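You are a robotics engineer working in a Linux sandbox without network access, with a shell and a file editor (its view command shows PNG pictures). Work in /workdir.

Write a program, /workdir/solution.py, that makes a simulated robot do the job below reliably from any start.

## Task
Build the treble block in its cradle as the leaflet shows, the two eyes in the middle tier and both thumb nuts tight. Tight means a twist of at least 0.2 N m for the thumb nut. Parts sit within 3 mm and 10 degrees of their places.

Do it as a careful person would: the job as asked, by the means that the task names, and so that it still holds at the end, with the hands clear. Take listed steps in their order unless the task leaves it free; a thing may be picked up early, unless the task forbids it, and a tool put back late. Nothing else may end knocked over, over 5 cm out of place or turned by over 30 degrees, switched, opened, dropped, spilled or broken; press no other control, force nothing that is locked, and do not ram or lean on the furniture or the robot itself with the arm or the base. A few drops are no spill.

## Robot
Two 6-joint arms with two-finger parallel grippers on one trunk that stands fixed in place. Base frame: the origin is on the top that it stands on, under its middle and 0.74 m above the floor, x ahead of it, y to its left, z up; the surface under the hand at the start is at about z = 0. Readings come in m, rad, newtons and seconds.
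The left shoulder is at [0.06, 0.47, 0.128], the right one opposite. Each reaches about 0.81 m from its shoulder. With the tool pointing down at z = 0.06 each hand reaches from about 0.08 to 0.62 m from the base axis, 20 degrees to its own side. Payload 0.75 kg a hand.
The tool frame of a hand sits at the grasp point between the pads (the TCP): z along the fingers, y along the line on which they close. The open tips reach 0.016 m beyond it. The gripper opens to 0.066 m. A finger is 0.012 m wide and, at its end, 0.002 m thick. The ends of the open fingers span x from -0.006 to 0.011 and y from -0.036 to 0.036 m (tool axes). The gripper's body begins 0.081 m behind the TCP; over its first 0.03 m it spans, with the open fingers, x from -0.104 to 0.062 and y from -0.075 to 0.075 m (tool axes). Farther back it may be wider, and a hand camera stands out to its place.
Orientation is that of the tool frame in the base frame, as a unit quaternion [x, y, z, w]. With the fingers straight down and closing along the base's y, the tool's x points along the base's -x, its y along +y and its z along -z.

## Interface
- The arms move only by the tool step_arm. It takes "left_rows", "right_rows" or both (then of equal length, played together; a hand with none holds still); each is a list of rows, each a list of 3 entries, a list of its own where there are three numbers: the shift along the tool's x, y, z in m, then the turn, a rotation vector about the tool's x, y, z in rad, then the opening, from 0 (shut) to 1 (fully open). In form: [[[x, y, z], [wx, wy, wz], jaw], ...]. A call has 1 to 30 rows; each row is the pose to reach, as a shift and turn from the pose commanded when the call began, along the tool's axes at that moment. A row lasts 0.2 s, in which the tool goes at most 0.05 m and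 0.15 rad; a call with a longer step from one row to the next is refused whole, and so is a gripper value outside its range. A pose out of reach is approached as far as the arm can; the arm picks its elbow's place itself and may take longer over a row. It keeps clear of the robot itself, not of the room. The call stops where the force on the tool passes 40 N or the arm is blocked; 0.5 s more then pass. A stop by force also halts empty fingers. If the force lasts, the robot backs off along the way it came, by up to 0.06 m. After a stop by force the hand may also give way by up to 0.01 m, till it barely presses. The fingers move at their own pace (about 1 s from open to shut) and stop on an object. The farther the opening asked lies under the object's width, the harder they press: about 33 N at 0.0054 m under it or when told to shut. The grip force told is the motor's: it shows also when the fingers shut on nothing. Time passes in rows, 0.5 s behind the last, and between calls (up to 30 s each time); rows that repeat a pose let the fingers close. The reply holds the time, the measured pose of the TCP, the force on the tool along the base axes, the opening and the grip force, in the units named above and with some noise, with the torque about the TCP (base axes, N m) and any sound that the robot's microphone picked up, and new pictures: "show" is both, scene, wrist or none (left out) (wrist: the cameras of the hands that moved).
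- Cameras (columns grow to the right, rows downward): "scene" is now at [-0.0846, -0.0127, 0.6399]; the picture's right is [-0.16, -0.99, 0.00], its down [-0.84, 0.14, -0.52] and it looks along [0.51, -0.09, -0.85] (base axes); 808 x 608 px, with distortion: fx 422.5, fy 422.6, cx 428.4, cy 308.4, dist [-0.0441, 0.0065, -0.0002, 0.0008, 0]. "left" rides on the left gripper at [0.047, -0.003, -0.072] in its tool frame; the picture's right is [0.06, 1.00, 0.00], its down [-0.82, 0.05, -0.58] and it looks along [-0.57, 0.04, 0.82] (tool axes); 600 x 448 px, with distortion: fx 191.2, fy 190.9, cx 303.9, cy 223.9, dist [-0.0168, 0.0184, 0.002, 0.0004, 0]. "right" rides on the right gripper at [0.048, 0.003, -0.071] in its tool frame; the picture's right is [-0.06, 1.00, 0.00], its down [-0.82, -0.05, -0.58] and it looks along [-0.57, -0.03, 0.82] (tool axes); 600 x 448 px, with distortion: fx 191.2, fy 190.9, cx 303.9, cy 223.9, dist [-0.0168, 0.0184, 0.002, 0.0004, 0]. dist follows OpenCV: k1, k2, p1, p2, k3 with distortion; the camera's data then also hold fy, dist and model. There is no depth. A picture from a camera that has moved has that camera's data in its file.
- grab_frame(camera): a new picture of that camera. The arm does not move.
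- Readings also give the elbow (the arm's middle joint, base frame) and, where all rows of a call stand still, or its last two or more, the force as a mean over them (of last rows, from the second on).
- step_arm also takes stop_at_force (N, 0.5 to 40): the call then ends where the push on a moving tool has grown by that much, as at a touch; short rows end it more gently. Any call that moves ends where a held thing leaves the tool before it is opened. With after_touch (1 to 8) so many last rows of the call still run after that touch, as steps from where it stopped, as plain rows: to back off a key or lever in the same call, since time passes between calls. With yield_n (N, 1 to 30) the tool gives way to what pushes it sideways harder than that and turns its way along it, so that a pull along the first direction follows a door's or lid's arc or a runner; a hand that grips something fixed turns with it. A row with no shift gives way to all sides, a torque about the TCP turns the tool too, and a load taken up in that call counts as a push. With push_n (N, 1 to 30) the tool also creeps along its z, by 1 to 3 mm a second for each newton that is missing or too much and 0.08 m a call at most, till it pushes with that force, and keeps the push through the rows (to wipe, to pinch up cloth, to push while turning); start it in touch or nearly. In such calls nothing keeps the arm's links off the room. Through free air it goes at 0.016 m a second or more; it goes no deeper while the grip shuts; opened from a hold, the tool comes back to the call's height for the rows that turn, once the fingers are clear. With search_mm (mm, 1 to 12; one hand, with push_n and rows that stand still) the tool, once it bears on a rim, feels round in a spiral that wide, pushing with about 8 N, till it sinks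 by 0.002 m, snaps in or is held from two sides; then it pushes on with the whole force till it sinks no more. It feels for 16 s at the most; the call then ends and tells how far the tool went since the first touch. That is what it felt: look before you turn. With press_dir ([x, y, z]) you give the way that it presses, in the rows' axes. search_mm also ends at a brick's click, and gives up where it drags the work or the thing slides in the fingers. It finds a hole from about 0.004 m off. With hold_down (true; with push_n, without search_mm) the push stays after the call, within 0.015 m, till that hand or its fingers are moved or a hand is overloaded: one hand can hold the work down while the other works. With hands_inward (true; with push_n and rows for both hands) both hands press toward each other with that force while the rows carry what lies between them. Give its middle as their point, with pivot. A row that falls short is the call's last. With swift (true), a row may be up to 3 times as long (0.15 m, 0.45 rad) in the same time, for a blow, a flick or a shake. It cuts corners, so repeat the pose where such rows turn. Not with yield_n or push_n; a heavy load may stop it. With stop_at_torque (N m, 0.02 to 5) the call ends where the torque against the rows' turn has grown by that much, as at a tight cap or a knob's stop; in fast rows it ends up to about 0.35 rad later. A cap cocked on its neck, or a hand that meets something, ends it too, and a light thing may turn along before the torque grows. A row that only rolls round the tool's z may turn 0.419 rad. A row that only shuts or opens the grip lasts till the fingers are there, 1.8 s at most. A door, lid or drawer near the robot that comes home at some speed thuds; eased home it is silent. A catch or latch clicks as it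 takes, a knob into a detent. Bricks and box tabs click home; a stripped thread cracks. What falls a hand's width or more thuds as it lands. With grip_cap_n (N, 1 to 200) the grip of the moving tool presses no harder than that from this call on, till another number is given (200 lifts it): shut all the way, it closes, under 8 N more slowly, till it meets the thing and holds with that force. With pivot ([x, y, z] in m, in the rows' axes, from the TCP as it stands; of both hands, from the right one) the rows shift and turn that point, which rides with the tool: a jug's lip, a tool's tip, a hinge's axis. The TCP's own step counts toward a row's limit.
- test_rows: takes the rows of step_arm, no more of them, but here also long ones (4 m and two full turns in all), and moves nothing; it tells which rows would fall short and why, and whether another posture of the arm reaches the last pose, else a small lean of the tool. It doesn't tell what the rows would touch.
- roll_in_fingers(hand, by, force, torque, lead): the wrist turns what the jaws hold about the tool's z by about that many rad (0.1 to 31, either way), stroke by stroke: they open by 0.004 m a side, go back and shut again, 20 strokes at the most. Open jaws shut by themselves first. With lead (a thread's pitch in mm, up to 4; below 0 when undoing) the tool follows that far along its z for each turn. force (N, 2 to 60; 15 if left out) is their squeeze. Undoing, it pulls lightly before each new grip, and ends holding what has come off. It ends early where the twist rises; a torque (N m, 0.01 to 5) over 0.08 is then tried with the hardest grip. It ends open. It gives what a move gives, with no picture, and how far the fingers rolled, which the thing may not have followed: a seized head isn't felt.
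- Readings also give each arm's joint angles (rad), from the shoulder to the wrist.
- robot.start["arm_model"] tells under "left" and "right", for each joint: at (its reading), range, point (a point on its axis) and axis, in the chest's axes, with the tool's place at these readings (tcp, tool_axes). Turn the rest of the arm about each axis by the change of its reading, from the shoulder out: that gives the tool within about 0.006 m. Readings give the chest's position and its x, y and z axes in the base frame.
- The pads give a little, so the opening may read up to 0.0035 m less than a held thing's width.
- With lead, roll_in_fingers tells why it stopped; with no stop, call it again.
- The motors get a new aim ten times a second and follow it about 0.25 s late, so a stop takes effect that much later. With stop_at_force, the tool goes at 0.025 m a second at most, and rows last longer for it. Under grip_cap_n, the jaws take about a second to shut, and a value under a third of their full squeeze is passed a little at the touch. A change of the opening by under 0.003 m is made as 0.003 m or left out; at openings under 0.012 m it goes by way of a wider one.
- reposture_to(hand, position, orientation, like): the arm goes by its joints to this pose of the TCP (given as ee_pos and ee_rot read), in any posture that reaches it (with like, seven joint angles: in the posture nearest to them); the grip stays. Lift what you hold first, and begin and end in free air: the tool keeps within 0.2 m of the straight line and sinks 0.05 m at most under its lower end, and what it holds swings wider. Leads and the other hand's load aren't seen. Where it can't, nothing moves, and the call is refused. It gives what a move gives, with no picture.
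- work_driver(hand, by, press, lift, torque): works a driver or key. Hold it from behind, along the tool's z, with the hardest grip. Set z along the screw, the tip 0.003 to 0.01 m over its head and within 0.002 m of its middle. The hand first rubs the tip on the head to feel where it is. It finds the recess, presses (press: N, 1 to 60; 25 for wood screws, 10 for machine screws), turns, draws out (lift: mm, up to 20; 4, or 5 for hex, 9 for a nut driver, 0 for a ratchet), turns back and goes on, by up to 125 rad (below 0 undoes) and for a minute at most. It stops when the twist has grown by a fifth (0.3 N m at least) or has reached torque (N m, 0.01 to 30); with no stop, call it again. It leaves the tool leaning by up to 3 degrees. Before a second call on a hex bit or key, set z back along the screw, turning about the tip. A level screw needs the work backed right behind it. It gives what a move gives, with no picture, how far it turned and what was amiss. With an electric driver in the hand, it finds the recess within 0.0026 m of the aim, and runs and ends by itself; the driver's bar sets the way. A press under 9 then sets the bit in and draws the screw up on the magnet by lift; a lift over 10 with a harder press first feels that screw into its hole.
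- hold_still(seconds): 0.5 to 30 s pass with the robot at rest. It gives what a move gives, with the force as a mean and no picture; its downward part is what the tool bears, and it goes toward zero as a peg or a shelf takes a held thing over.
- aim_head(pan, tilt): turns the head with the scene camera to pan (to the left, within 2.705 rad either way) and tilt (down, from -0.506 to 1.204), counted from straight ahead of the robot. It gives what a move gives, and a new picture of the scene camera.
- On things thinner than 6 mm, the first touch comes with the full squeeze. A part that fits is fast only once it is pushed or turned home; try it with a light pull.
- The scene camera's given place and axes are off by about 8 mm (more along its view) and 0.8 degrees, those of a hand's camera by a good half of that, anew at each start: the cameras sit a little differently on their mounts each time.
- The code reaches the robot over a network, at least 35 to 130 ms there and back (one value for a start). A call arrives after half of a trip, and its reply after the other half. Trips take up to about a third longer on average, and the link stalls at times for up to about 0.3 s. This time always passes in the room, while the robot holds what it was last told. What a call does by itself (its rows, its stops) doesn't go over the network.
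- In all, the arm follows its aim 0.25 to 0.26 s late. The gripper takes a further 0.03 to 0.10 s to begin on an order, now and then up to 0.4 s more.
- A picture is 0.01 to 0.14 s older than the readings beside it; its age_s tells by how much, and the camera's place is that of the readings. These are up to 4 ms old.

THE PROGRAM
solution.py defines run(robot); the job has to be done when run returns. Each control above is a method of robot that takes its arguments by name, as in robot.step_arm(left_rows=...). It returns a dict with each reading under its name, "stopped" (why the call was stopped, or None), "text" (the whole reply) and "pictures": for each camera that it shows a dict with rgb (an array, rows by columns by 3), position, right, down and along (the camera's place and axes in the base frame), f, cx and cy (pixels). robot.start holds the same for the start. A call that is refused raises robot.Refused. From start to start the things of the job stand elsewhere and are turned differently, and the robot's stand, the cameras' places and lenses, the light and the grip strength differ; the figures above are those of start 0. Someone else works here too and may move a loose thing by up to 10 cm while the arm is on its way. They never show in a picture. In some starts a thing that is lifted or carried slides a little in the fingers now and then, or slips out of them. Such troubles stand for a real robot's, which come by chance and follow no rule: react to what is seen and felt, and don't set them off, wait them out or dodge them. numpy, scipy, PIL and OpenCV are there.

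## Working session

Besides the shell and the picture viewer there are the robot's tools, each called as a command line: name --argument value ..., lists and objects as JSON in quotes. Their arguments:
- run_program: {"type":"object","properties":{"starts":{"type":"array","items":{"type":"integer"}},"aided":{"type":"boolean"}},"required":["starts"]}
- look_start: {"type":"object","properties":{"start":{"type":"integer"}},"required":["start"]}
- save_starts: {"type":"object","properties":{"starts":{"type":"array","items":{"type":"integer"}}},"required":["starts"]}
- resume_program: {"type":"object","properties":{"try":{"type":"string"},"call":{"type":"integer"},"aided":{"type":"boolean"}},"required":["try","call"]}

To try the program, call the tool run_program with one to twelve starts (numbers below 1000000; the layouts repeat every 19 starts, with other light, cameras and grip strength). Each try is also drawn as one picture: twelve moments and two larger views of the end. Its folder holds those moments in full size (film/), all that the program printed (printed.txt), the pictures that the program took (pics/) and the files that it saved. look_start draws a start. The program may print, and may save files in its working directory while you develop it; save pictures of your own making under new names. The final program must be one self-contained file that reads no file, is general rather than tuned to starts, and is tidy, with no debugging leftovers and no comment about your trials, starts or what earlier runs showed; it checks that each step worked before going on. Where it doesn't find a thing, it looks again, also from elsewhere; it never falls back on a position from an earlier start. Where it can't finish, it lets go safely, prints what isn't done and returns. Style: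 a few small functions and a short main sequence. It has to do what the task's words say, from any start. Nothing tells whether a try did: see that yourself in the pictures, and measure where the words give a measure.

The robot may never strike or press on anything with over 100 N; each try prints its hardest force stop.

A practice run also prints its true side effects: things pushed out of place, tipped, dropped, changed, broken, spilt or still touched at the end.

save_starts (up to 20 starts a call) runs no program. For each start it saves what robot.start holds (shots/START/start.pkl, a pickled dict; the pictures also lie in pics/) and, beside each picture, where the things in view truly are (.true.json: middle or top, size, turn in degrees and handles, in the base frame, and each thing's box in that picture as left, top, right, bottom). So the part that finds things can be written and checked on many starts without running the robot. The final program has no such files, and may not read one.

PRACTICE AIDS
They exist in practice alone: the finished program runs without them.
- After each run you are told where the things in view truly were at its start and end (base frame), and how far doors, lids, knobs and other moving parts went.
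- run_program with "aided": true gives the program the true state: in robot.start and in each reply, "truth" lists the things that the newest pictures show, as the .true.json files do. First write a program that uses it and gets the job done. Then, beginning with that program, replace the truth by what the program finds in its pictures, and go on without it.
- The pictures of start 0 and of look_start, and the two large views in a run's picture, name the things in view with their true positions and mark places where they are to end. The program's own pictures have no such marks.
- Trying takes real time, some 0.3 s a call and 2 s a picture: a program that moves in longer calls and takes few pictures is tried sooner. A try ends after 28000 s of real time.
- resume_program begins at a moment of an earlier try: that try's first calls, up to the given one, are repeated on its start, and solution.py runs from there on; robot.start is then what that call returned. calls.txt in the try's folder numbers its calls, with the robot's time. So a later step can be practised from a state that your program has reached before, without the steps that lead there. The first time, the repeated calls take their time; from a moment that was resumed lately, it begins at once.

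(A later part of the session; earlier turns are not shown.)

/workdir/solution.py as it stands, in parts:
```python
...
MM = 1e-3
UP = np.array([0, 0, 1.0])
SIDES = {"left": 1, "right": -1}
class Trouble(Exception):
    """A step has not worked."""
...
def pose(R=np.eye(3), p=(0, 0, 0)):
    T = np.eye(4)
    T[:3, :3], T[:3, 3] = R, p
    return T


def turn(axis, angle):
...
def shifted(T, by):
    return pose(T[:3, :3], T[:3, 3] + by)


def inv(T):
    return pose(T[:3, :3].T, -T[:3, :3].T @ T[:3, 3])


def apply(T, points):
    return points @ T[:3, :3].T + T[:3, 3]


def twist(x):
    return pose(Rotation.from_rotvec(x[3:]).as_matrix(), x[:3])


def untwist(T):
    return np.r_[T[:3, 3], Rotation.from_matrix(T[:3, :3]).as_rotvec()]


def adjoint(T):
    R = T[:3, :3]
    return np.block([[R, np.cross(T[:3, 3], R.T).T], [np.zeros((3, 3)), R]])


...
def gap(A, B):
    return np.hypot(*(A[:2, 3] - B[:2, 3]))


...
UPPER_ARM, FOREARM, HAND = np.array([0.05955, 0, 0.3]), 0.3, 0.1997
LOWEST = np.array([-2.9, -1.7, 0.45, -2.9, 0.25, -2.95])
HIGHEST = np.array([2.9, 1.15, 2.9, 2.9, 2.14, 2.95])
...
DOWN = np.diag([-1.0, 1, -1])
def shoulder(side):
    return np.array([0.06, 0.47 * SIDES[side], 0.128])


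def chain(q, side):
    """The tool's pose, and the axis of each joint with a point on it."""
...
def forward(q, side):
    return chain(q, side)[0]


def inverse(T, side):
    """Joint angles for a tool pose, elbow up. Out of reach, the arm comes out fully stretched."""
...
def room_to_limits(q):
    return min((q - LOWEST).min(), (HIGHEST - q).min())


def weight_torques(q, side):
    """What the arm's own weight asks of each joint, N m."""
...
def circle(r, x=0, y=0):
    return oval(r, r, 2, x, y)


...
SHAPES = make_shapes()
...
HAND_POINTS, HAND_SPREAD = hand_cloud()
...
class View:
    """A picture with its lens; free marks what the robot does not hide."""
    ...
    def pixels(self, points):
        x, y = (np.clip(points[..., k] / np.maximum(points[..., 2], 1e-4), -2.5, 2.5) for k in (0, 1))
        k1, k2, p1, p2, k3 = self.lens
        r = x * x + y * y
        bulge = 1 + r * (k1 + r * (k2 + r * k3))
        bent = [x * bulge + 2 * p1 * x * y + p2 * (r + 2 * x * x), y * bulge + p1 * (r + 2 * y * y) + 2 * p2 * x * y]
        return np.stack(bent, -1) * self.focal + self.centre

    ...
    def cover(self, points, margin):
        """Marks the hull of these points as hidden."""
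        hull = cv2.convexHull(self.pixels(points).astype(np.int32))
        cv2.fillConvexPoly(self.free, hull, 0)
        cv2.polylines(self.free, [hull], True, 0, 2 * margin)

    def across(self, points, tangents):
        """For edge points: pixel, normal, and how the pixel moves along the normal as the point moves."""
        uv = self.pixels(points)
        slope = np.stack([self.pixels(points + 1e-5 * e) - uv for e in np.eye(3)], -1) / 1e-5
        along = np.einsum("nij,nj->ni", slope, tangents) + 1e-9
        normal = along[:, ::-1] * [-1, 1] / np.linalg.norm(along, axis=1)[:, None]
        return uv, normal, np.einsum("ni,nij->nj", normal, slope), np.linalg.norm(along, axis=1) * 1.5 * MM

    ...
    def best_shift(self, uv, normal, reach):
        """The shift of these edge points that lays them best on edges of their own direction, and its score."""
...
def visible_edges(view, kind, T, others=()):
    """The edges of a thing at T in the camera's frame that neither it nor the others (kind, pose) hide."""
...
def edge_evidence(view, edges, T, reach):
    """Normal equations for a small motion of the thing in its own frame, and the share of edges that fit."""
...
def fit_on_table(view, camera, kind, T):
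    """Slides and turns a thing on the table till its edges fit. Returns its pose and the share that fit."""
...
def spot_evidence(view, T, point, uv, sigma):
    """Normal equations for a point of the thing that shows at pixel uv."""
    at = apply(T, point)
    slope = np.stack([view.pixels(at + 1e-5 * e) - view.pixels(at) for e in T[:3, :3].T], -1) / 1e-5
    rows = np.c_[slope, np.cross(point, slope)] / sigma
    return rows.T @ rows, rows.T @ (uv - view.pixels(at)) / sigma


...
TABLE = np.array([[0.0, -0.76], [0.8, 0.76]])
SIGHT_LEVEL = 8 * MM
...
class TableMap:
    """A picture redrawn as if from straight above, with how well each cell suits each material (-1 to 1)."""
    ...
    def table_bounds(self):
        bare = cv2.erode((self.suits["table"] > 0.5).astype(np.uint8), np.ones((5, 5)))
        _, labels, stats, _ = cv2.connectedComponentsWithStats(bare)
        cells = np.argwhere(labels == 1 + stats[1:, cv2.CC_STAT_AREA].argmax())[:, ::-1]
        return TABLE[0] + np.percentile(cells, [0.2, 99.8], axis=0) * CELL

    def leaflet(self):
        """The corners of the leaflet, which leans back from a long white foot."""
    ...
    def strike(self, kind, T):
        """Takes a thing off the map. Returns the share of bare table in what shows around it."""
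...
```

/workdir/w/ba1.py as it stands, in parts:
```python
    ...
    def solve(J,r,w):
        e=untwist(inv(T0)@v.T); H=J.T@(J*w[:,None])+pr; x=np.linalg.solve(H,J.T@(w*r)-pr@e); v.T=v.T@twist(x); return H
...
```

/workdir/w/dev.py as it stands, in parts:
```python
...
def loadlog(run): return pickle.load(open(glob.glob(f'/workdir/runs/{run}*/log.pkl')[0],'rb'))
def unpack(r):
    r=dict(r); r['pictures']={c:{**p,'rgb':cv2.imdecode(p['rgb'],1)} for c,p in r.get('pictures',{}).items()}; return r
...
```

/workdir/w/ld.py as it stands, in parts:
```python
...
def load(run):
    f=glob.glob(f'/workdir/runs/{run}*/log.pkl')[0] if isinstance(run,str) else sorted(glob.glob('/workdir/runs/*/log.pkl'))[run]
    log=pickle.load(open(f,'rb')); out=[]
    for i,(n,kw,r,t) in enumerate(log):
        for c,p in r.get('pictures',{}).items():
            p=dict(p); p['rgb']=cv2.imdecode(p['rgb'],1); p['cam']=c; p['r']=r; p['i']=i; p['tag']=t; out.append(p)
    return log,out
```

```bash
cd /workdir; cat > s/d_belief.py <<'E'

# ---------------------------------------------------------------- what is known, and how well

def spread(shift, angle):
    """Standard deviations of a pose from mm and mrad, each one number or three."""
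    return np.r_[np.broadcast_to(shift, 3), np.broadcast_to(angle, 3)] * 1e-3


LYING = spread((15, 15, 0.05), (0.3, 0.3, 200))


class Belief:
    """A Kalman filter over poses and joint errors, six numbers to each unknown."""

    def __init__(self):
        self.unknowns, self.P = [], np.zeros((0, 0))

    def slot(self, unknown):
        k = 6 * self.unknowns.index(unknown)
        return slice(k, k + 6)

    def doubt(self, unknown, sigma, keep=0.0):
        """Adds doubt about an unknown; keep is the share that stays of what was known."""
        if unknown not in self.unknowns:
            self.unknowns.append(unknown)
            self.P = np.pad(self.P, (0, 6))
        k = self.slot(unknown)
        self.P[k] *= keep
        self.P[:, k] *= keep
        self.P[k, k] += np.diag(sigma ** 2) if sigma.ndim == 1 else sigma @ sigma.T

    def slopes(self, links, thing):
        """How the thing moves before the camera, in its own frame, as each unknown changes."""
        J = np.zeros((6, len(self.P)))
        back = inv(thing.place())
        for unknown, frame, gear in links:
            J[:, self.slot(unknown)] -= adjoint(back @ frame) @ gear
        for unknown, frame, gear in thing.links():
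            J[:, self.slot(unknown)] += adjoint(back @ frame) @ gear
        return J

    def update(self, camera, evidence, rounds, pull=None):
        """Takes in evidence(round), a list of (thing, H, g), anew in each round as the unknowns move."""
        moved = np.zeros(len(self.P)) if pull is None else pull
        floor = np.diag(spread(0.1, 2) ** 2)
        for step in rounds:
            H, g, links = np.zeros_like(self.P), np.zeros(len(self.P)), camera.links()
            for thing, H1, g1 in evidence(step):
                J = self.slopes(links, thing)
                capped = J.T @ np.linalg.inv(np.eye(6) + H1 @ floor)
                H, g = H + capped @ H1 @ J, g + capped @ g1
            blend = np.eye(len(H)) + self.P @ H
            change = np.linalg.solve(blend, self.P @ g - moved)
            moved += change
            for unknown, part in zip(self.unknowns, change.reshape(-1, 6)):
                unknown.change(part)
        self.P = np.linalg.solve(blend, self.P)
        self.P = (self.P + self.P.T) / 2


class Error:
    """Six numbers by which a model is off."""

    def __init__(self, sigma):
        self.sigma, self.value = sigma, np.zeros(6)

    def change(self, by):
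        self.value = self.value + by


class Thing:
    """A part. Its pose T counts from the base, or from the tool while an arm holds it."""

    def __init__(self, kind, T):
        self.kind, self.T, self.holder, self.built = kind, T, None, False

    def change(self, by):
        self.T = self.T @ twist(by)

    def place(self):
        return self.holder.tool() @ self.T if self.holder else self.T

    def links(self):
        return (self.holder.links() if self.holder else []) + [(self, self.place(), np.eye(6))]


class Camera:
    """A camera on an arm, or on the head, with the error of its mount."""

    def __init__(self, name, arm=None):
        self.name, self.arm, self.mount = name, arm, None
        self.error = Error(spread(6, 10) if arm is None else spread(4, 6))

    def place(self):
        return (self.arm.tool() if self.arm else np.eye(4)) @ self.mount @ twist(self.error.value)

    def links(self):
        return (self.arm.links() if self.arm else []) + [(self.error, self.place(), np.eye(6))]

    def view(self, reply):
        view = View(reply["pictures"][self.name])
        if self.arm is None:
            self.mount = view.told
        elif self.mount is None:
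            self.mount = inv(forward(self.arm.q, self.name)) @ view.told
        return view

E
cat > s/e_arm.py <<'E'

# ---------------------------------------------------------------- the arms

OPENING = 66 * MM
EASE_IN = (0.6, 0.35, 0.2, 0.1, 0.05, 0.02, 0, 0)


class Arm:
    """One arm. q is in the robot's readings; tool poses are true ones, through the calibration."""

    def __init__(self, robot, side):
        self.robot, self.side = robot, side
        self.signs = np.array([-1, 1, 1, -1, 1, -1]) if side == "left" else np.ones(6)
        self.offsets = Error(np.array([25, 25, 25, 45, 45, 45]) * 1e-3)
        self.flex = Error(np.array([0, 1.5, 2, 10, 10, 0]) * 1e-3)
        self.base = Error(spread(2, 3))
        self.local = Error(spread(0.5, 2.5))
        self.camera = Camera(side, self)
        self.errors = [self.offsets, self.flex, self.base, self.local, self.camera.error]
        self.jaw, self.load, self.pictured = OPENING, None, np.eye(4)
        self.way, self.trim = np.zeros(6), np.zeros((2, 6))
        self.read(robot.start)
        self.take_aim()

    def read(self, reply):
        """The angles read coarsely; the places of the tool and the elbow sharpen them."""
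        q = np.delete(reply[self.side + "_joint angles"], 2) * self.signs
        T, axes, at = chain(q, self.side)
        slope = np.vstack([np.cross(axes, T[:3, 3] - at).T, np.cross(axes, at[2] - at).T * [1, 1, 0, 0, 0, 0]])
        miss = np.r_[reply[self.side + "_ee_pos"] - T[:3, 3], reply[self.side + "_elbow"] - at[2]]
        self.set_joints(q + np.linalg.solve(slope.T @ slope + 0.02 * np.eye(6), slope.T @ miss))
        self.width, self.reply = reply[self.side + "_gripper_width"], reply

    def set_joints(self, q):
        self.q, self.torques = q, weight_torques(q, self.side)

    def take_aim(self):
        """Rows count from the commanded pose, so make that a known one."""
        self.goal = self.q.copy()
        self.command = self.aim_for(self.q, np.zeros(6))
        T = forward(self.command, self.side)
        self.read(self.robot.reposture_to(hand=self.side, position=T[:3, 3].tolist(),
                                          orientation=Rotation.from_matrix(T[:3, :3]).as_quat().tolist()))

    def true_joints(self, q=None):
        torques = self.torques if q is None else weight_torques(q, self.side)
        return (self.q if q is None else q) + self.offsets.value + self.flex.value * torques

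    def tool(self, q=None):
        return twist(self.base.value) @ forward(self.true_joints(q), self.side) @ twist(self.local.value)

    def joints_for(self, T):
        q = inverse(inv(twist(self.base.value)) @ T @ inv(twist(self.local.value)), self.side) - self.offsets.value
        return q - self.flex.value * weight_torques(q, self.side)

    def links(self):
        T, axes, at = chain(self.true_joints(), self.side)
        gear, base = np.vstack([np.cross(at, axes).T, axes.T]), twist(self.base.value)
        return [(self.offsets, base, gear), (self.flex, base, gear * self.torques), (self.base, base, np.eye(6)),
                (self.local, self.tool(), np.eye(6))]

    def aim_for(self, q, way):
        """The command that brings the joints to q against their weight and their friction."""
        torques = weight_torques(q, self.side)
        sag = torques * [0, 3.1, 1.8, 17, 7, 0] + [0, 3.7, 0, 0, 1.5, 0]
        friction = np.array([2.7, 9.5 + 1.45 * abs(torques[1]), 8, 2.5, 4, 4])
        return q + (way * friction - sag) * 1e-3 + (self.trim[0] * (1 - way) + self.trim[1] * (1 + way)) / 2

    def play(self, commands, show=False):
        """Sends joint commands as rows. Raises Trouble if the arm is stopped or falls short."""
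        steps = [self.command]
        for q in commands:
            move = abs(untwist(inv(forward(steps[-1], self.side)) @ forward(q, self.side)))
            n = int(max(np.linalg.norm(move[:3]) / 0.046, np.linalg.norm(move[3:]) / 0.14)) + 1
            steps += list(np.linspace(steps[-1], q, n + 1)[1:])
        for first in range(1, len(steps), 30):
            back = inv(forward(self.command, self.side))
            moves = [untwist(back @ forward(q, self.side)).tolist() for q in steps[first:first + 30]]
            rows = {self.side + "_rows": [[m[:3], m[3:], self.jaw / OPENING] for m in moves]}
            self.command = steps[first + len(moves) - 1]
            self.read(self.robot.step_arm(**rows, show="wrist" if show and first + 30 >= len(steps) else "none"))
            if self.reply["stopped"] or "short by" in self.reply["text"]:
                print("STOP", self.reply["stopped"], [l for l in self.reply["text"].split("\n") if "short by" in l])  #DBG
                self.take_aim()
                raise Trouble(f"the {self.side} arm was held up")

    def follow(self, path, show=False, learn=0.0):
        """Goes through these joint angles, a row to each."""
        commands, turning_point = [], self.goal.copy()
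        for q in path:
            moving = abs(q - turning_point) > 1e-3
            way = np.where(moving, np.sign(q - turning_point), self.way)
            if way[1] != self.way[1]:
                commands.append(self.aim_for(self.goal, way))
            turning_point = np.where(moving | (way * (q - turning_point) > 0), q, turning_point)
            self.way, self.goal = way, q
            commands.append(self.aim_for(q, way))
        self.play(commands, show)
        self.trim[(self.way > 0).astype(int), range(6)] += learn * np.clip(self.goal - self.q, -0.01, 0.01)

    def line(self, T, show=False, step=8 * MM):
        """Goes straight to T, slowing down at the end."""
        start = self.tool(self.goal)
        move = untwist(inv(start) @ T)
        n = int(np.linalg.norm(move[:3]) / step) + 2
        shares = np.r_[np.arange(1, n) / n, 1 - 0.4 / n, 1, 1]
        self.follow([self.joints_for(start @ twist(move * share)) for share in shares], show)

    def come_down(self, T, height, show=False, learn=0.5):
        """Comes down on T from above and a little aside, which leaves every joint's friction on a known side."""
        aside = np.cross(UP, T[:3, 3] - shoulder(self.side)) * 0.2 * height
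        above = [self.joints_for(shifted(T, UP * height * share + aside * share ** 2)) for share in (1, *EASE_IN)]
        self.follow([*np.linspace(self.goal, above[0], 4)[1:], *above], show, learn)

    def set_jaw(self, width, show=False):
        self.jaw = float(np.clip(width, 0, OPENING))
        self.play([self.command] * 3, show)

    def cloud(self):
        """Points on the hand and on what it holds, in the tool's frame."""
        points = HAND_POINTS + HAND_SPREAD * max(self.width, self.jaw)
        if self.load is None:
            return points
        return np.vstack([points] + [apply(self.load.T, prism.rims[:, :3]) for prism in SHAPES[self.load.kind]])

    def travel(self, q, relief, show=False):
        """Goes to the joint angles q on an arch that clears the relief."""
        n = int(max(abs(q - self.goal) @ [0.6, 0.6, 0.4, 0.2, 0.2, 0] / 0.03, abs(q - self.goal).max() / 0.1)) + 2
        path, cloud = np.linspace(self.goal, q, n + 1), self.cloud()[::3]
        lift = np.zeros(n + 1)
        for k in range(n + 1):
            while lift[k] < 0.3 and relief.clearance(apply(self.tool(self.raised(path[k], lift[k])), cloud), WIDE) < 0.012:
                lift[k] += 0.008
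        lift = np.minimum(np.maximum.accumulate(lift), np.maximum.accumulate(lift[::-1])[::-1])
        lift = np.max([lift, np.r_[lift[1:], 0], np.r_[0, lift[:-1]]], 0)
        lift = np.max([height - 0.02 * abs(np.arange(n + 1) - k) for k, height in enumerate(lift)], 0)
        rise = [self.raised(self.goal, h) for h in np.arange(0.02, lift[0], 0.02)]
        sink = [self.raised(q, h) for h in np.arange(0.02, lift[-1], 0.02)[::-1]]
        print("travel", self.side, n, lift.max().round(3), lift[[0, -1]].round(3))  #DBG
        self.follow([*rise, *map(self.raised, path, lift), *sink, q, q, q], show)

    def raised(self, q, lift):
        """The joint angles for the same pose higher up, drawn in where that is out of reach."""
        T = shifted(forward(q, self.side), UP * lift)
        wrist = T[:3, 3] - T[:3, 2] * HAND - shoulder(self.side)
        reach = max(0.598, np.linalg.norm(wrist - UP * lift))
        inward = min(0, np.sqrt(max(reach ** 2 - wrist[2] ** 2, 0.01)) / np.hypot(*wrist[:2]) - 1)
        higher = inverse(shifted(T, wrist * [inward, inward, 0]), self.side)
        higher[5] += np.round((q[5] - higher[5]) / (2 * np.pi)) * 2 * np.pi
        return np.clip(higher, np.minimum(LOWEST, q), np.maximum(HIGHEST, q))

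E
cat > s/f_plan.py <<'E'

# ---------------------------------------------------------------- room to move

SNUG, EASY, WIDE = 3, 9, 41  # by how many mm things are widened in the relief
CORNER = np.array([-0.25, -0.95])


class Relief:
    """How high everything stands, on a grid of 1 mm."""

    def __init__(self, things, table=TABLE, leaflet=None):
        height = np.zeros((1900, 1250), np.uint8)
        x, y = (CORNER[k] + np.arange(n) * MM for k, n in enumerate(height.shape[::-1]))
        height[(y < table[0, 1] - 0.06) | (y > table[1, 1] + 0.06)] = 100
        height[:, x > table[1, 0] + 0.01] = 255
        if leaflet is not None:
            rows = (y > leaflet[0, 1] - 0.012) & (y < leaflet[1, 1] + 0.012)
            height[rows] = np.maximum(height[rows], np.clip((x - leaflet[0, 0] + 0.008) * 1700, 0, 255))
        blocks = [(circle(0.06), 0.255)]
        blocks += [(circle(r, *shoulder(side)[:2]), z) for side in SIDES for r, z in ((0.104, 0.17),)]
        for thing in things:
            blocks += [(apply(thing.T, np.c_[p.loops[0], p.loops[0][:, 0] * 0 + p.z1])[:, :2], thing.T[2, 3] + p.z1)
                       for p in SHAPES[thing.kind]]
        for outline, top in sorted(blocks, key=lambda block: block[1]):
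            cells = np.round((outline - CORNER) / MM).astype(np.int32)
            cv2.fillPoly(height, [cells], min(255, int(top / MM + 0.7)))
        self.maps = {n: cv2.dilate(height, cv2.getStructuringElement(cv2.MORPH_ELLIPSE if n < 20 else 0, (n, n)))
                     for n in (SNUG, EASY, WIDE)}

    def heights(self, points, width):
        cells = np.clip(((points[:, :2] - CORNER) / MM + 0.5).astype(int), 0, (1249, 1899))
        return self.maps[width][cells[:, 1], cells[:, 0]] * MM

    def clearance(self, points, width):
        return (points[:, 2] - self.heights(points, width)).min()

E
cat > s/g_world.py <<'E'

# ---------------------------------------------------------------- looking

STOCK = {"cradle": 1, "bolted cheek": 1, "partition": 2, "strapped cheek": 1, "wooden spacer": 4,
         "small eye": 1, "large eye": 1, "bush": 3, "sheave": 3, "nut": 2}
# Turn toward the middle, radius, height, lean, side lean and roll of the tool for each calibration picture.
SWEEP = ((0.1, 0.46, 0.18, 0.0, 0.0, 0.0), (0.15, 0.3, 0.17, -0.2, 0.2, 0.9), (0.6, 0.27, 0.21, 0.1, 0.0, -0.7),
         (1.15, 0.3, 0.17, -0.1, -0.2, 0.2), (1.2, 0.47, 0.17, 0.1, 0.0, 1.5), (0.9, 0.5, 0.17, 0.25, 0.0, 2.6),
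         (0.8, 0.38, 0.24, 0.3, 0.3, 1.0), (1.0, 0.5, 0.17, 0.45, -0.1, -0.1), (0.95, 0.52, 0.16, 0.2, 0.1, -1.3),
         (0.6, 0.46, 0.17, 0.1, -0.3, -2.4), (0.45, 0.38, 0.2, 0.4, -0.3, -0.6))


class World:
    """The arms, the things on the table, and the looking that keeps both known."""

    def __init__(self, robot):
        self.robot, self.belief, self.head = robot, Belief(), Camera("scene")
        self.arms = [Arm(robot, side) for side in SIDES]
        self.things, self.table, self.leaflet = [], TABLE, None
        self.errors = [self.head.error] + [error for arm in self.arms for error in arm.errors]
        for error in self.errors:
            self.belief.doubt(error, error.sigma)

    def loose(self, kind=None):
        return [t for t in self.things if not t.built and not t.holder and kind in (None, t.kind)]

    def relief(self, without=None):
        return Relief([t for t in self.things if not t.holder and t is not without], self.table, self.leaflet)

    def park(self, arm):
        q = np.array([0.1 * SIDES[arm.side], -0.3, 1.6, 0, 1.7, 0])
        if abs(arm.goal - q).max() > 0.01:
            arm.travel(q, self.relief())

    def view(self, camera, reply):
        """The camera's picture, less what the hands, the arms and the leaflet hide."""
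        view, back = camera.view(reply), inv(camera.place())
        ball = np.vstack([np.eye(3), -np.eye(3)]) * 0.055
        for arm in self.arms:
            hand = apply(back @ arm.tool(), HAND_POINTS + HAND_SPREAD * arm.width)
            pieces = [hand[HAND_SPREAD[:, 1] > 0], hand[HAND_SPREAD[:, 1] < 0]]
            if arm is not camera.arm:
                at = chain(arm.q, arm.side)[2]
                joints = [at[0] * [1, 1, 0], at[0], at[2], at[3]]
                pieces += [hand[HAND_SPREAD[:, 1] == 0]]
                pieces += [apply(back, np.vstack([a + ball, b + ball])) for a, b in zip(joints, joints[1:])]
            for piece in pieces:
                if (piece[:, 2] > 0.01).any():
                    view.cover(piece[piece[:, 2] > 0.01], 4)
        if self.leaflet is not None:
            sheet = apply(back, np.vstack([np.linspace(a, b, 9) for a in self.leaflet for b in self.leaflet]))
            if (sheet[:, 2] > 0.01).any():
                view.cover(sheet[sheet[:, 2] > 0.01], 3)
        return view

    def sightings(self, view, camera, known=(), least=0.6):
        """What the picture shows on the table besides the known things: kind, pose and quality, best first."""
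        table = TableMap(view, camera.place(), self.table)
        for thing in known:
            table.strike(thing.kind, thing.place())
        found = [(kind, *fit_on_table(view, camera.place(), kind, T), score) for kind, T, score in table.things(STOCK)]
        found = [(kind, T, share + score) for kind, T, share, score in found if share > least]
        return sorted(found, key=lambda sighting: -sighting[2])

    def add(self, sightings):
        for kind, T, _ in sightings:
            if sum(thing.kind == kind for thing in self.things) < STOCK[kind]:
                self.things.append(Thing(kind, T))
                self.belief.doubt(self.things[-1], LYING)

    def drift(self, arm):
        """What the last picture told about this arm's local error fades as the hand moves on."""
        move = untwist(inv(arm.pictured) @ forward(arm.q, arm.side))
        keep = 0.95 * np.exp(-np.linalg.norm(move[:3]) / 0.15 - np.linalg.norm(move[3:]) / 0.7)
        arm.local.value, arm.pictured = arm.local.value * keep, forward(arm.q, arm.side)
        self.belief.doubt(arm.local, arm.local.sigma * np.sqrt(1 - keep ** 2), keep)

    def edges_in(self, view, camera, things):
        """The visible edges of each of these things."""
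        back, eye = inv(camera.place()), camera.place()[:3, 3]
        near = [(t, back @ t.place()) for t in self.things
                if camera.arm is None or np.linalg.norm(t.place()[:3, 3] - eye) < 0.42]
        edges = {}
        for thing, T in near:
            if thing in things:
                others = [(t.kind, at) for t, at in near if t is not thing and
                          (t.holder or gap(t.place(), thing.place()) < (0.25 if t.kind == "bolted cheek" else 0.12))]
                edges[thing] = visible_edges(view, thing.kind, T, others)
        return {thing: e for thing, e in edges.items() if len(e) >= 25}

    def track(self, view, camera, things, reach=4):
        """Fits the things' edges in the picture. Returns for each thing in sight the share of edges that fit."""
        edges, shares = self.edges_in(view, camera, things), {}
        shifts = {}
        for thing, e in edges.items():
            T = inv(camera.place()) @ thing.place()
            uv, normal = view.across(apply(T, e[:, :3]), e[:, 3:] @ T[:3, :3].T)[:2]
            shift, score = view.best_shift(uv, normal, reach)
            if score > 0.12:
                shifts[thing] = (e[:, :3].mean(0), view.pixels(apply(T, e[:, :3].mean(0))) + shift)

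        def evidence(step):
            back, found = inv(camera.place()), []
            if step is None:
                return [(t, *spot_evidence(view, back @ t.place(), *spot, 1.5)) for t, spot in shifts.items()]
            if step == 2.5:
                edges.update(self.edges_in(view, camera, shifts))
            for thing in shifts:
                H, g, shares[thing] = edge_evidence(view, edges[thing], back @ thing.place(), step)
                if step > 2.5 or shares[thing] > 0.35:
                    found.append((thing, H, g))
            return found

        self.belief.update(camera, evidence, (None, 4, 3, 2.5, 2, 1.5))
        return {thing: shares.get(thing, 0) for thing in edges}

    def look(self, arm, things=None, reach=4):
        """Takes in the picture of the arm's last move."""
        self.drift(arm)
        arm.view = self.view(arm.camera, arm.reply)
        things = things or [t for t in self.things if not t.built or t.kind in ("cradle", "bolted cheek")]
        return self.track(arm.view, arm.camera, things, reach)

    def overview(self):
        for arm in self.arms:
            self.park(arm)
        return self.view(self.head, self.robot.aim_head(pan=0.0, tilt=1.0))

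    def pin_down(self, view, camera):
        """Pairs what a hand camera shows with the things, under the shift that most pairs share."""
        found = self.sightings(view, camera, least=0.3)
        pairs = [(thing, T) for kind, T, _ in found for thing in self.loose(kind) if gap(T, thing.T) < 0.07]
        shifts = np.array([T[:2, 3] - thing.T[:2, 3] for thing, T in pairs]).reshape(-1, 2)
        votes = [np.exp(-((shifts - s) ** 2).sum(1) / 0.015 ** 2).sum() - 10 * np.hypot(*s) for s in shifts]
        back, middle = inv(camera.place()), UP * SIGHT_LEVEL
        spots = [(thing, view.pixels(apply(back @ T, middle))) for (thing, T), s in zip(pairs, shifts)
                 if np.hypot(*(s - shifts[np.argmax(votes)])) < 0.02]
        print("pin", len(found), len(spots), shifts[np.argmax(votes)].round(3) if votes else None)  #DBG
        return spots

    def take_spots(self, view, camera, spots):
        self.belief.update(camera, lambda _: [
            (t, *spot_evidence(view, inv(camera.place()) @ t.T, UP * SIGHT_LEVEL, uv, 2)) for t, uv in spots], range(3))

    def survey(self):
        """Finds the things with the head, then calibrates the arms on them."""
        view = self.overview()
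        table = TableMap(view, self.head.place())
        self.table, self.leaflet = table.table_bounds(), table.leaflet()
        view.cover(apply(inv(self.head.place()), self.leaflet), 3)
        self.add(self.sightings(view, self.head))
        print("table", self.table.ravel().round(3), self.leaflet[:2, :2].ravel().round(3), len(self.things))  #DBG
        self.track(view, self.head, self.things)
        shots = [(self.head, view, None)]
        for arm in self.arms:
            relief, sign = self.relief(), -SIDES[arm.side]
            for heading, radius, height, lean, side_lean, roll in SWEEP:
                R = turn(2, sign * heading)
                T = pose(R @ turn(1, -lean) @ turn(0, sign * side_lean) @ DOWN @ turn(2, sign * roll),
                         shoulder(arm.side) * [1, 1, 0] + R[:, 0] * radius + UP * height)
                q = inverse(T, arm.side)
                if room_to_limits(q) > 0 and relief.clearance(apply(T, arm.cloud()), WIDE) > 0.025:
                    arm.travel(q, relief, show=True)
                    self.drift(arm)
                    view = self.view(arm.camera, arm.reply)
                    self.take_spots(view, arm.camera, self.pin_down(view, arm.camera))
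                    shots.append((arm.camera, view, arm.q))
            self.park(arm)
        for reach in (5, 3):
            self.calibrate(shots, reach)

    def calibrate(self, shots, reach):
        """Goes through the pictures anew, by their edges, starting from what they have given so far."""
        for error in self.errors:
            self.belief.doubt(error, error.sigma)
        for thing in self.things:
            self.belief.doubt(thing, LYING)
        now = [arm.q for arm in self.arms]
        for camera, view, q in shots:
            if camera.arm:
                camera.arm.set_joints(q)
                self.drift(camera.arm)
            shares = self.track(view, camera, self.things, reach)
            print(camera.name, " ".join(f"{s:.2f}" for s in shares.values()), "" if not camera.arm else (camera.arm.local.value * 1e3).round(1))  #DBG
        for arm, q in zip(self.arms, now):
            arm.set_joints(q)
            print(arm.side, *[(e.value * 1e3).round(1) for e in arm.errors])  #DBG

E
cat > s/z_main.py <<'E'

def run(robot):
    world = World(robot)
    world.survey()
E
cat > w/log2.py <<'E'

# ---- dev wrapper
np.set_printoptions(precision=3, suppress=True, linewidth=170)
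class Logged:
    def __init__(s, robot):
        s._r=robot; s.start=robot.start; s.Refused=robot.Refused; s.log=[('start',{},s._strip(robot.start),None)]
    def _strip(s,r):
        r=dict(r)
        r['pictures']={c:{k:(cv2.imencode('.png',v,[cv2.IMWRITE_PNG_COMPRESSION,1])[1] if k=='rgb' else v) for k,v in p.items()} for c,p in r.get('pictures',{}).items()}
        return r
    def __getattr__(s,name):
        f=getattr(s._r,name)
        def call(**kw):
            r=f(**kw); s.log.append((name,kw,s._strip(r),None)); return r
        return call
_run=run
def run(robot):
    import pickle,time
    robot=Logged(robot); t=time.time()
    try: _run(robot)
    finally: pickle.dump(robot.log,open('log.pkl','wb')); print('real %.0f cpu %.0f'%(time.time()-t,time.process_time()))
E
cat > mk <<'E'
#!/bin/bash
cd /workdir
if [ "$1" = final ]; then cat s/[a-z]_*.py | grep -v '#DBG' > solution.py
else cat s/[a-z]_*.py w/log2.py > solution.py; fi
python3 -m py_compile solution.py
E
chmod +x mk; ./mk
cat >> w/dev.py <<'E'
class Replay:
    class Refused(Exception): pass
    def __init__(s,run): s.log=loadlog(run); s.start=unpack(s.log[0][2]); s.i=0
    def __getattr__(s,name):
        def call(**kw):
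            want=kw.get('show','none')!='none'
            s.i+=1
            if s.i>=len(s.log): raise StopIteration
            while name=='step_arm' and want and not s.log[s.i][2]['pictures'] and len(s.log[s.i][1].get('left_rows',s.log[s.i][1].get('right_rows',[])))==30: s.i+=1
            assert s.log[s.i][0]==name,(s.i,name,s.log[s.i][0])
            return unpack(s.log[s.i][2])
        return call
E
```

```text
(no output)
```

run_program --starts '[3]' --aided true

```text
start 3: the program ran to its end; ended at 190 s after 33 calls; force stops 0; side effects: none; picture: runs/016_start3/film.png
truly, at the start (base frame, m): bolted cheek middle [0.55, 0.389, 0.054], turned -78.0 degrees; wooden spacer middle [0.151, -0.149, 0.009], turned 14.0 degrees; wooden spacer middle [0.317, -0.021, 0.009], turned -26.0 degrees; sheave bush middle [0.383, -0.305, 0.008], turned 72.0 degrees; block sheave middle [0.294, -0.322, 0.008], turned 13.0 degrees; block partition middle [0.509, 0.075, 0.005], turned -152.0 degrees; large eye spacer middle [0.459, 0.197, 0.009], turned 10.0 degrees; small eye spacer middle [0.236, 0.094, 0.009], turned -155.0 degrees; sheave bush middle [0.512, -0.23, 0.008], turned -2.0 degrees; block sheave middle [0.272, -0.454, 0.008], turned -135.0 degrees; block partition middle [0.49, -0.104, 0.005], turned -121.0 degrees; wooden spacer middle [0.157, 0.223, 0.009], turned 127.0 degrees; wooden spacer middle [0.135, 0.34, 0.009], turned 35.0 degrees; sheave bush middle [0.258, -0.03, 0.008], turned 26.0 degrees; block sheave middle [0.501, -0.381, 0.008], turned -63.0 degrees; strapped cheek middle [0.331, 0.17, 0.007], turned -79.0 degrees
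truly, at the end (base frame, m): bolted cheek middle [0.55, 0.389, 0.054], turned -78.0 degrees; wooden spacer middle [0.151, -0.149, 0.009], turned 14.0 degrees; wooden spacer middle [0.317, -0.021, 0.009], turned -26.0 degrees; sheave bush middle [0.383, -0.305, 0.008], turned 72.0 degrees; block sheave middle [0.294, -0.322, 0.008], turned 13.0 degrees; block partition middle [0.509, 0.075, 0.005], turned -152.0 degrees; large eye spacer middle [0.459, 0.197, 0.009], turned 10.0 degrees; small eye spacer middle [0.236, 0.094, 0.009], turned -155.0 degrees; sheave bush middle [0.512, -0.23, 0.008], turned -2.0 degrees; block sheave middle [0.272, -0.454, 0.008], turned -135.0 degrees; block partition middle [0.49, -0.104, 0.005], turned -121.0 degrees; wooden spacer middle [0.157, 0.223, 0.009], turned 127.0 degrees; wooden spacer middle [0.135, 0.34, 0.009], turned 35.0 degrees; sheave bush middle [0.258, -0.03, 0.008], turned 26.0 degrees; block sheave middle [0.501, -0.381, 0.008], turned -63.0 degrees; strapped cheek middle [0.331, 0.17, 0.007], turned -79.0 degrees
ight 0.80 0.97 0.76 0.86 0.90 0.85 0.94 0.96 [-0.1 -0.2 -0.1 -0.5  0.4 -0.3]
right 0.85 0.90 0.73 0.70 0.95 0.89 0.80 [-0.2 -0.1 -0.  -0.6 -0.2  2.1]
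right 0.90 0.93 0.97 0.99 0.73 0.89 [ 0.1  0.1 -0.  -0.4 -0.3  1. ]
right 0.83 0.93 0.95 0.75 1.00 [-0.1  0.1  0.3  0.2  0.2  1.4]
left [  2.3   7.6  -2.7 -13.8   8.  -37.6] [ 0.  -0.4 -0.3 -0.9 -3.2  0. ] [-3.1  2.6  0.3 -0.5 -2.4  3.7] [ 0.2 -0.   0.2 -0.8  0.4 -1.3] [-2.   4.5  7.2 -1.   4.2  2.5]
right [-10.3   0.8  -4.3  60.4 -12.4  11.5] [ 0.  -0.2 -0.2 -4.6 -2.2  0. ] [-5.2 -2.2  2.   2.8  2.8 -6. ] [-0.1  0.1  0.3  0.2  0.2  1.4] [ 0.1 -4.1 -4.4 -1.9 -0.2  0.1]
scene 0.99 0.94 0.98 0.99 1.00 0.97 0.94 0.97 0.97 0.87 0.94 0.94 0.90 0.94 0.96 0.99 0.88 
left 0.66 0.87 [ 0.  -0.   0.  -0.1  0.1 -0.1]
left 0.67 [ 0.  -0.   0.  -0.3 -0.4  0.1]
left 0.97 0.99 0.92 0.98 0.92 0.94 [ 0.  -0.1  0.  -0.1 -0.1  0.3]
left 0.94 0.84 0.90 0.97 0.93 [ 0.  -0.  -0.1  0.7  0.1  0.8]
left 0.98 0.89 0.84 0.90 0.94 0.93 0.98 [-0.   0.   0.1  0.5 -0.8 -1.1]
left 0.93 0.83 0.95 0.92 0.84 [-0.1 -0.  -0.2 -0.   0.4 -0.2]
left 1.00 0.92 0.86 0.96 0.99 0.88 [ 0.   0.1 -0.3 -0.9  1.1 -0.5]
left 0.94 0.90 0.94 0.84 0.97 [-0.1 -0.  -0.1 -1.  -0.1  0.4]
left 0.94 0.95 0.88 0.96 0.94 0.83 0.99 [-0.1  0.1 -0.1 -0.3 -0.3  0.1]
left 0.99 0.69 0.88 0.98 0.96 1.00 0.94 [-0.1 -0.3  0.  -1.2  0.6 -0.2]
left 0.89 1.00 0.93 0.98 [ 0.2 -0.   0.2 -0.6  0.4 -1.4]
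right 0.79 0.83 0.96 [-0.   0.   0.  -0.   0.1  0.1]
right 0.90 0.91 0.96 0.77 [ 0.  -0.1 -0.  -0.5 -0.  -0.8]
right 0.85 1.00 0.93 0.86 0.75 [ 0.1  0.1 -0.   0.   0.6 -0.1]
right 0.69 0.93 0.75 0.85 0.74 0.93 0.92 [ 0.1  0.  -0.3  1.   0.5 -1.6]
right 0.94 0.94 0.88 0.77 0.94 0.96 0.96 [ 0.   0.2 -0.1  0.4 -0.6 -0.3]
right 0.95 0.88 0.79 0.74 0.88 0.77 0.98 [ 0.1 -0.   0.   0.5  0.1  0.3]
right 0.94 0.92 0.81 0.78 0.95 0.88 [ 0.1 -0.2  0.2 -0.2  1.3  0.1]
right 0.84 0.97 0.77 0.86 0.90 0.86 0.95 0.96 [-0.1 -0.3 -0.  -0.3  0.6 -0.3]
right 0.83 0.90 0.74 0.70 0.95 0.90 0.79 [-0.2 -0.2  0.  -0.5  0.1  2. ]
right 0.90 0.92 0.98 0.99 0.74 0.89 [-0.   0.  -0.1 -0.4 -0.2  1.3]
right 0.80 0.93 0.94 0.75 1.00 [-0.1  0.1  0.2  0.   0.4  1.6]
left [  1.3   9.9  -3.3 -14.    7.9 -37.7] [ 0.  -0.5 -0.3 -0.5 -3.2  0. ] [-3.2  2.8  0.8 -1.  -3.2  3.8] [ 0.2 -0.   0.2 -0.7  0.4 -1.3] [-2.1  4.4  7.3 -0.9  4.3  2.7]
right [ -9.9   2.9  -4.9  60.3 -13.1  11.7] [ 0.  -0.3 -0.2 -5.3 -2.1  0. ] [-5.9 -2.4  3.   3.5  2.9 -6.7] [-0.1  0.1  0.2  0.   0.4  1.6] [ 0.2 -4.2 -4.3 -1.9 -0.2  0. ]
real 123 cpu 32
```

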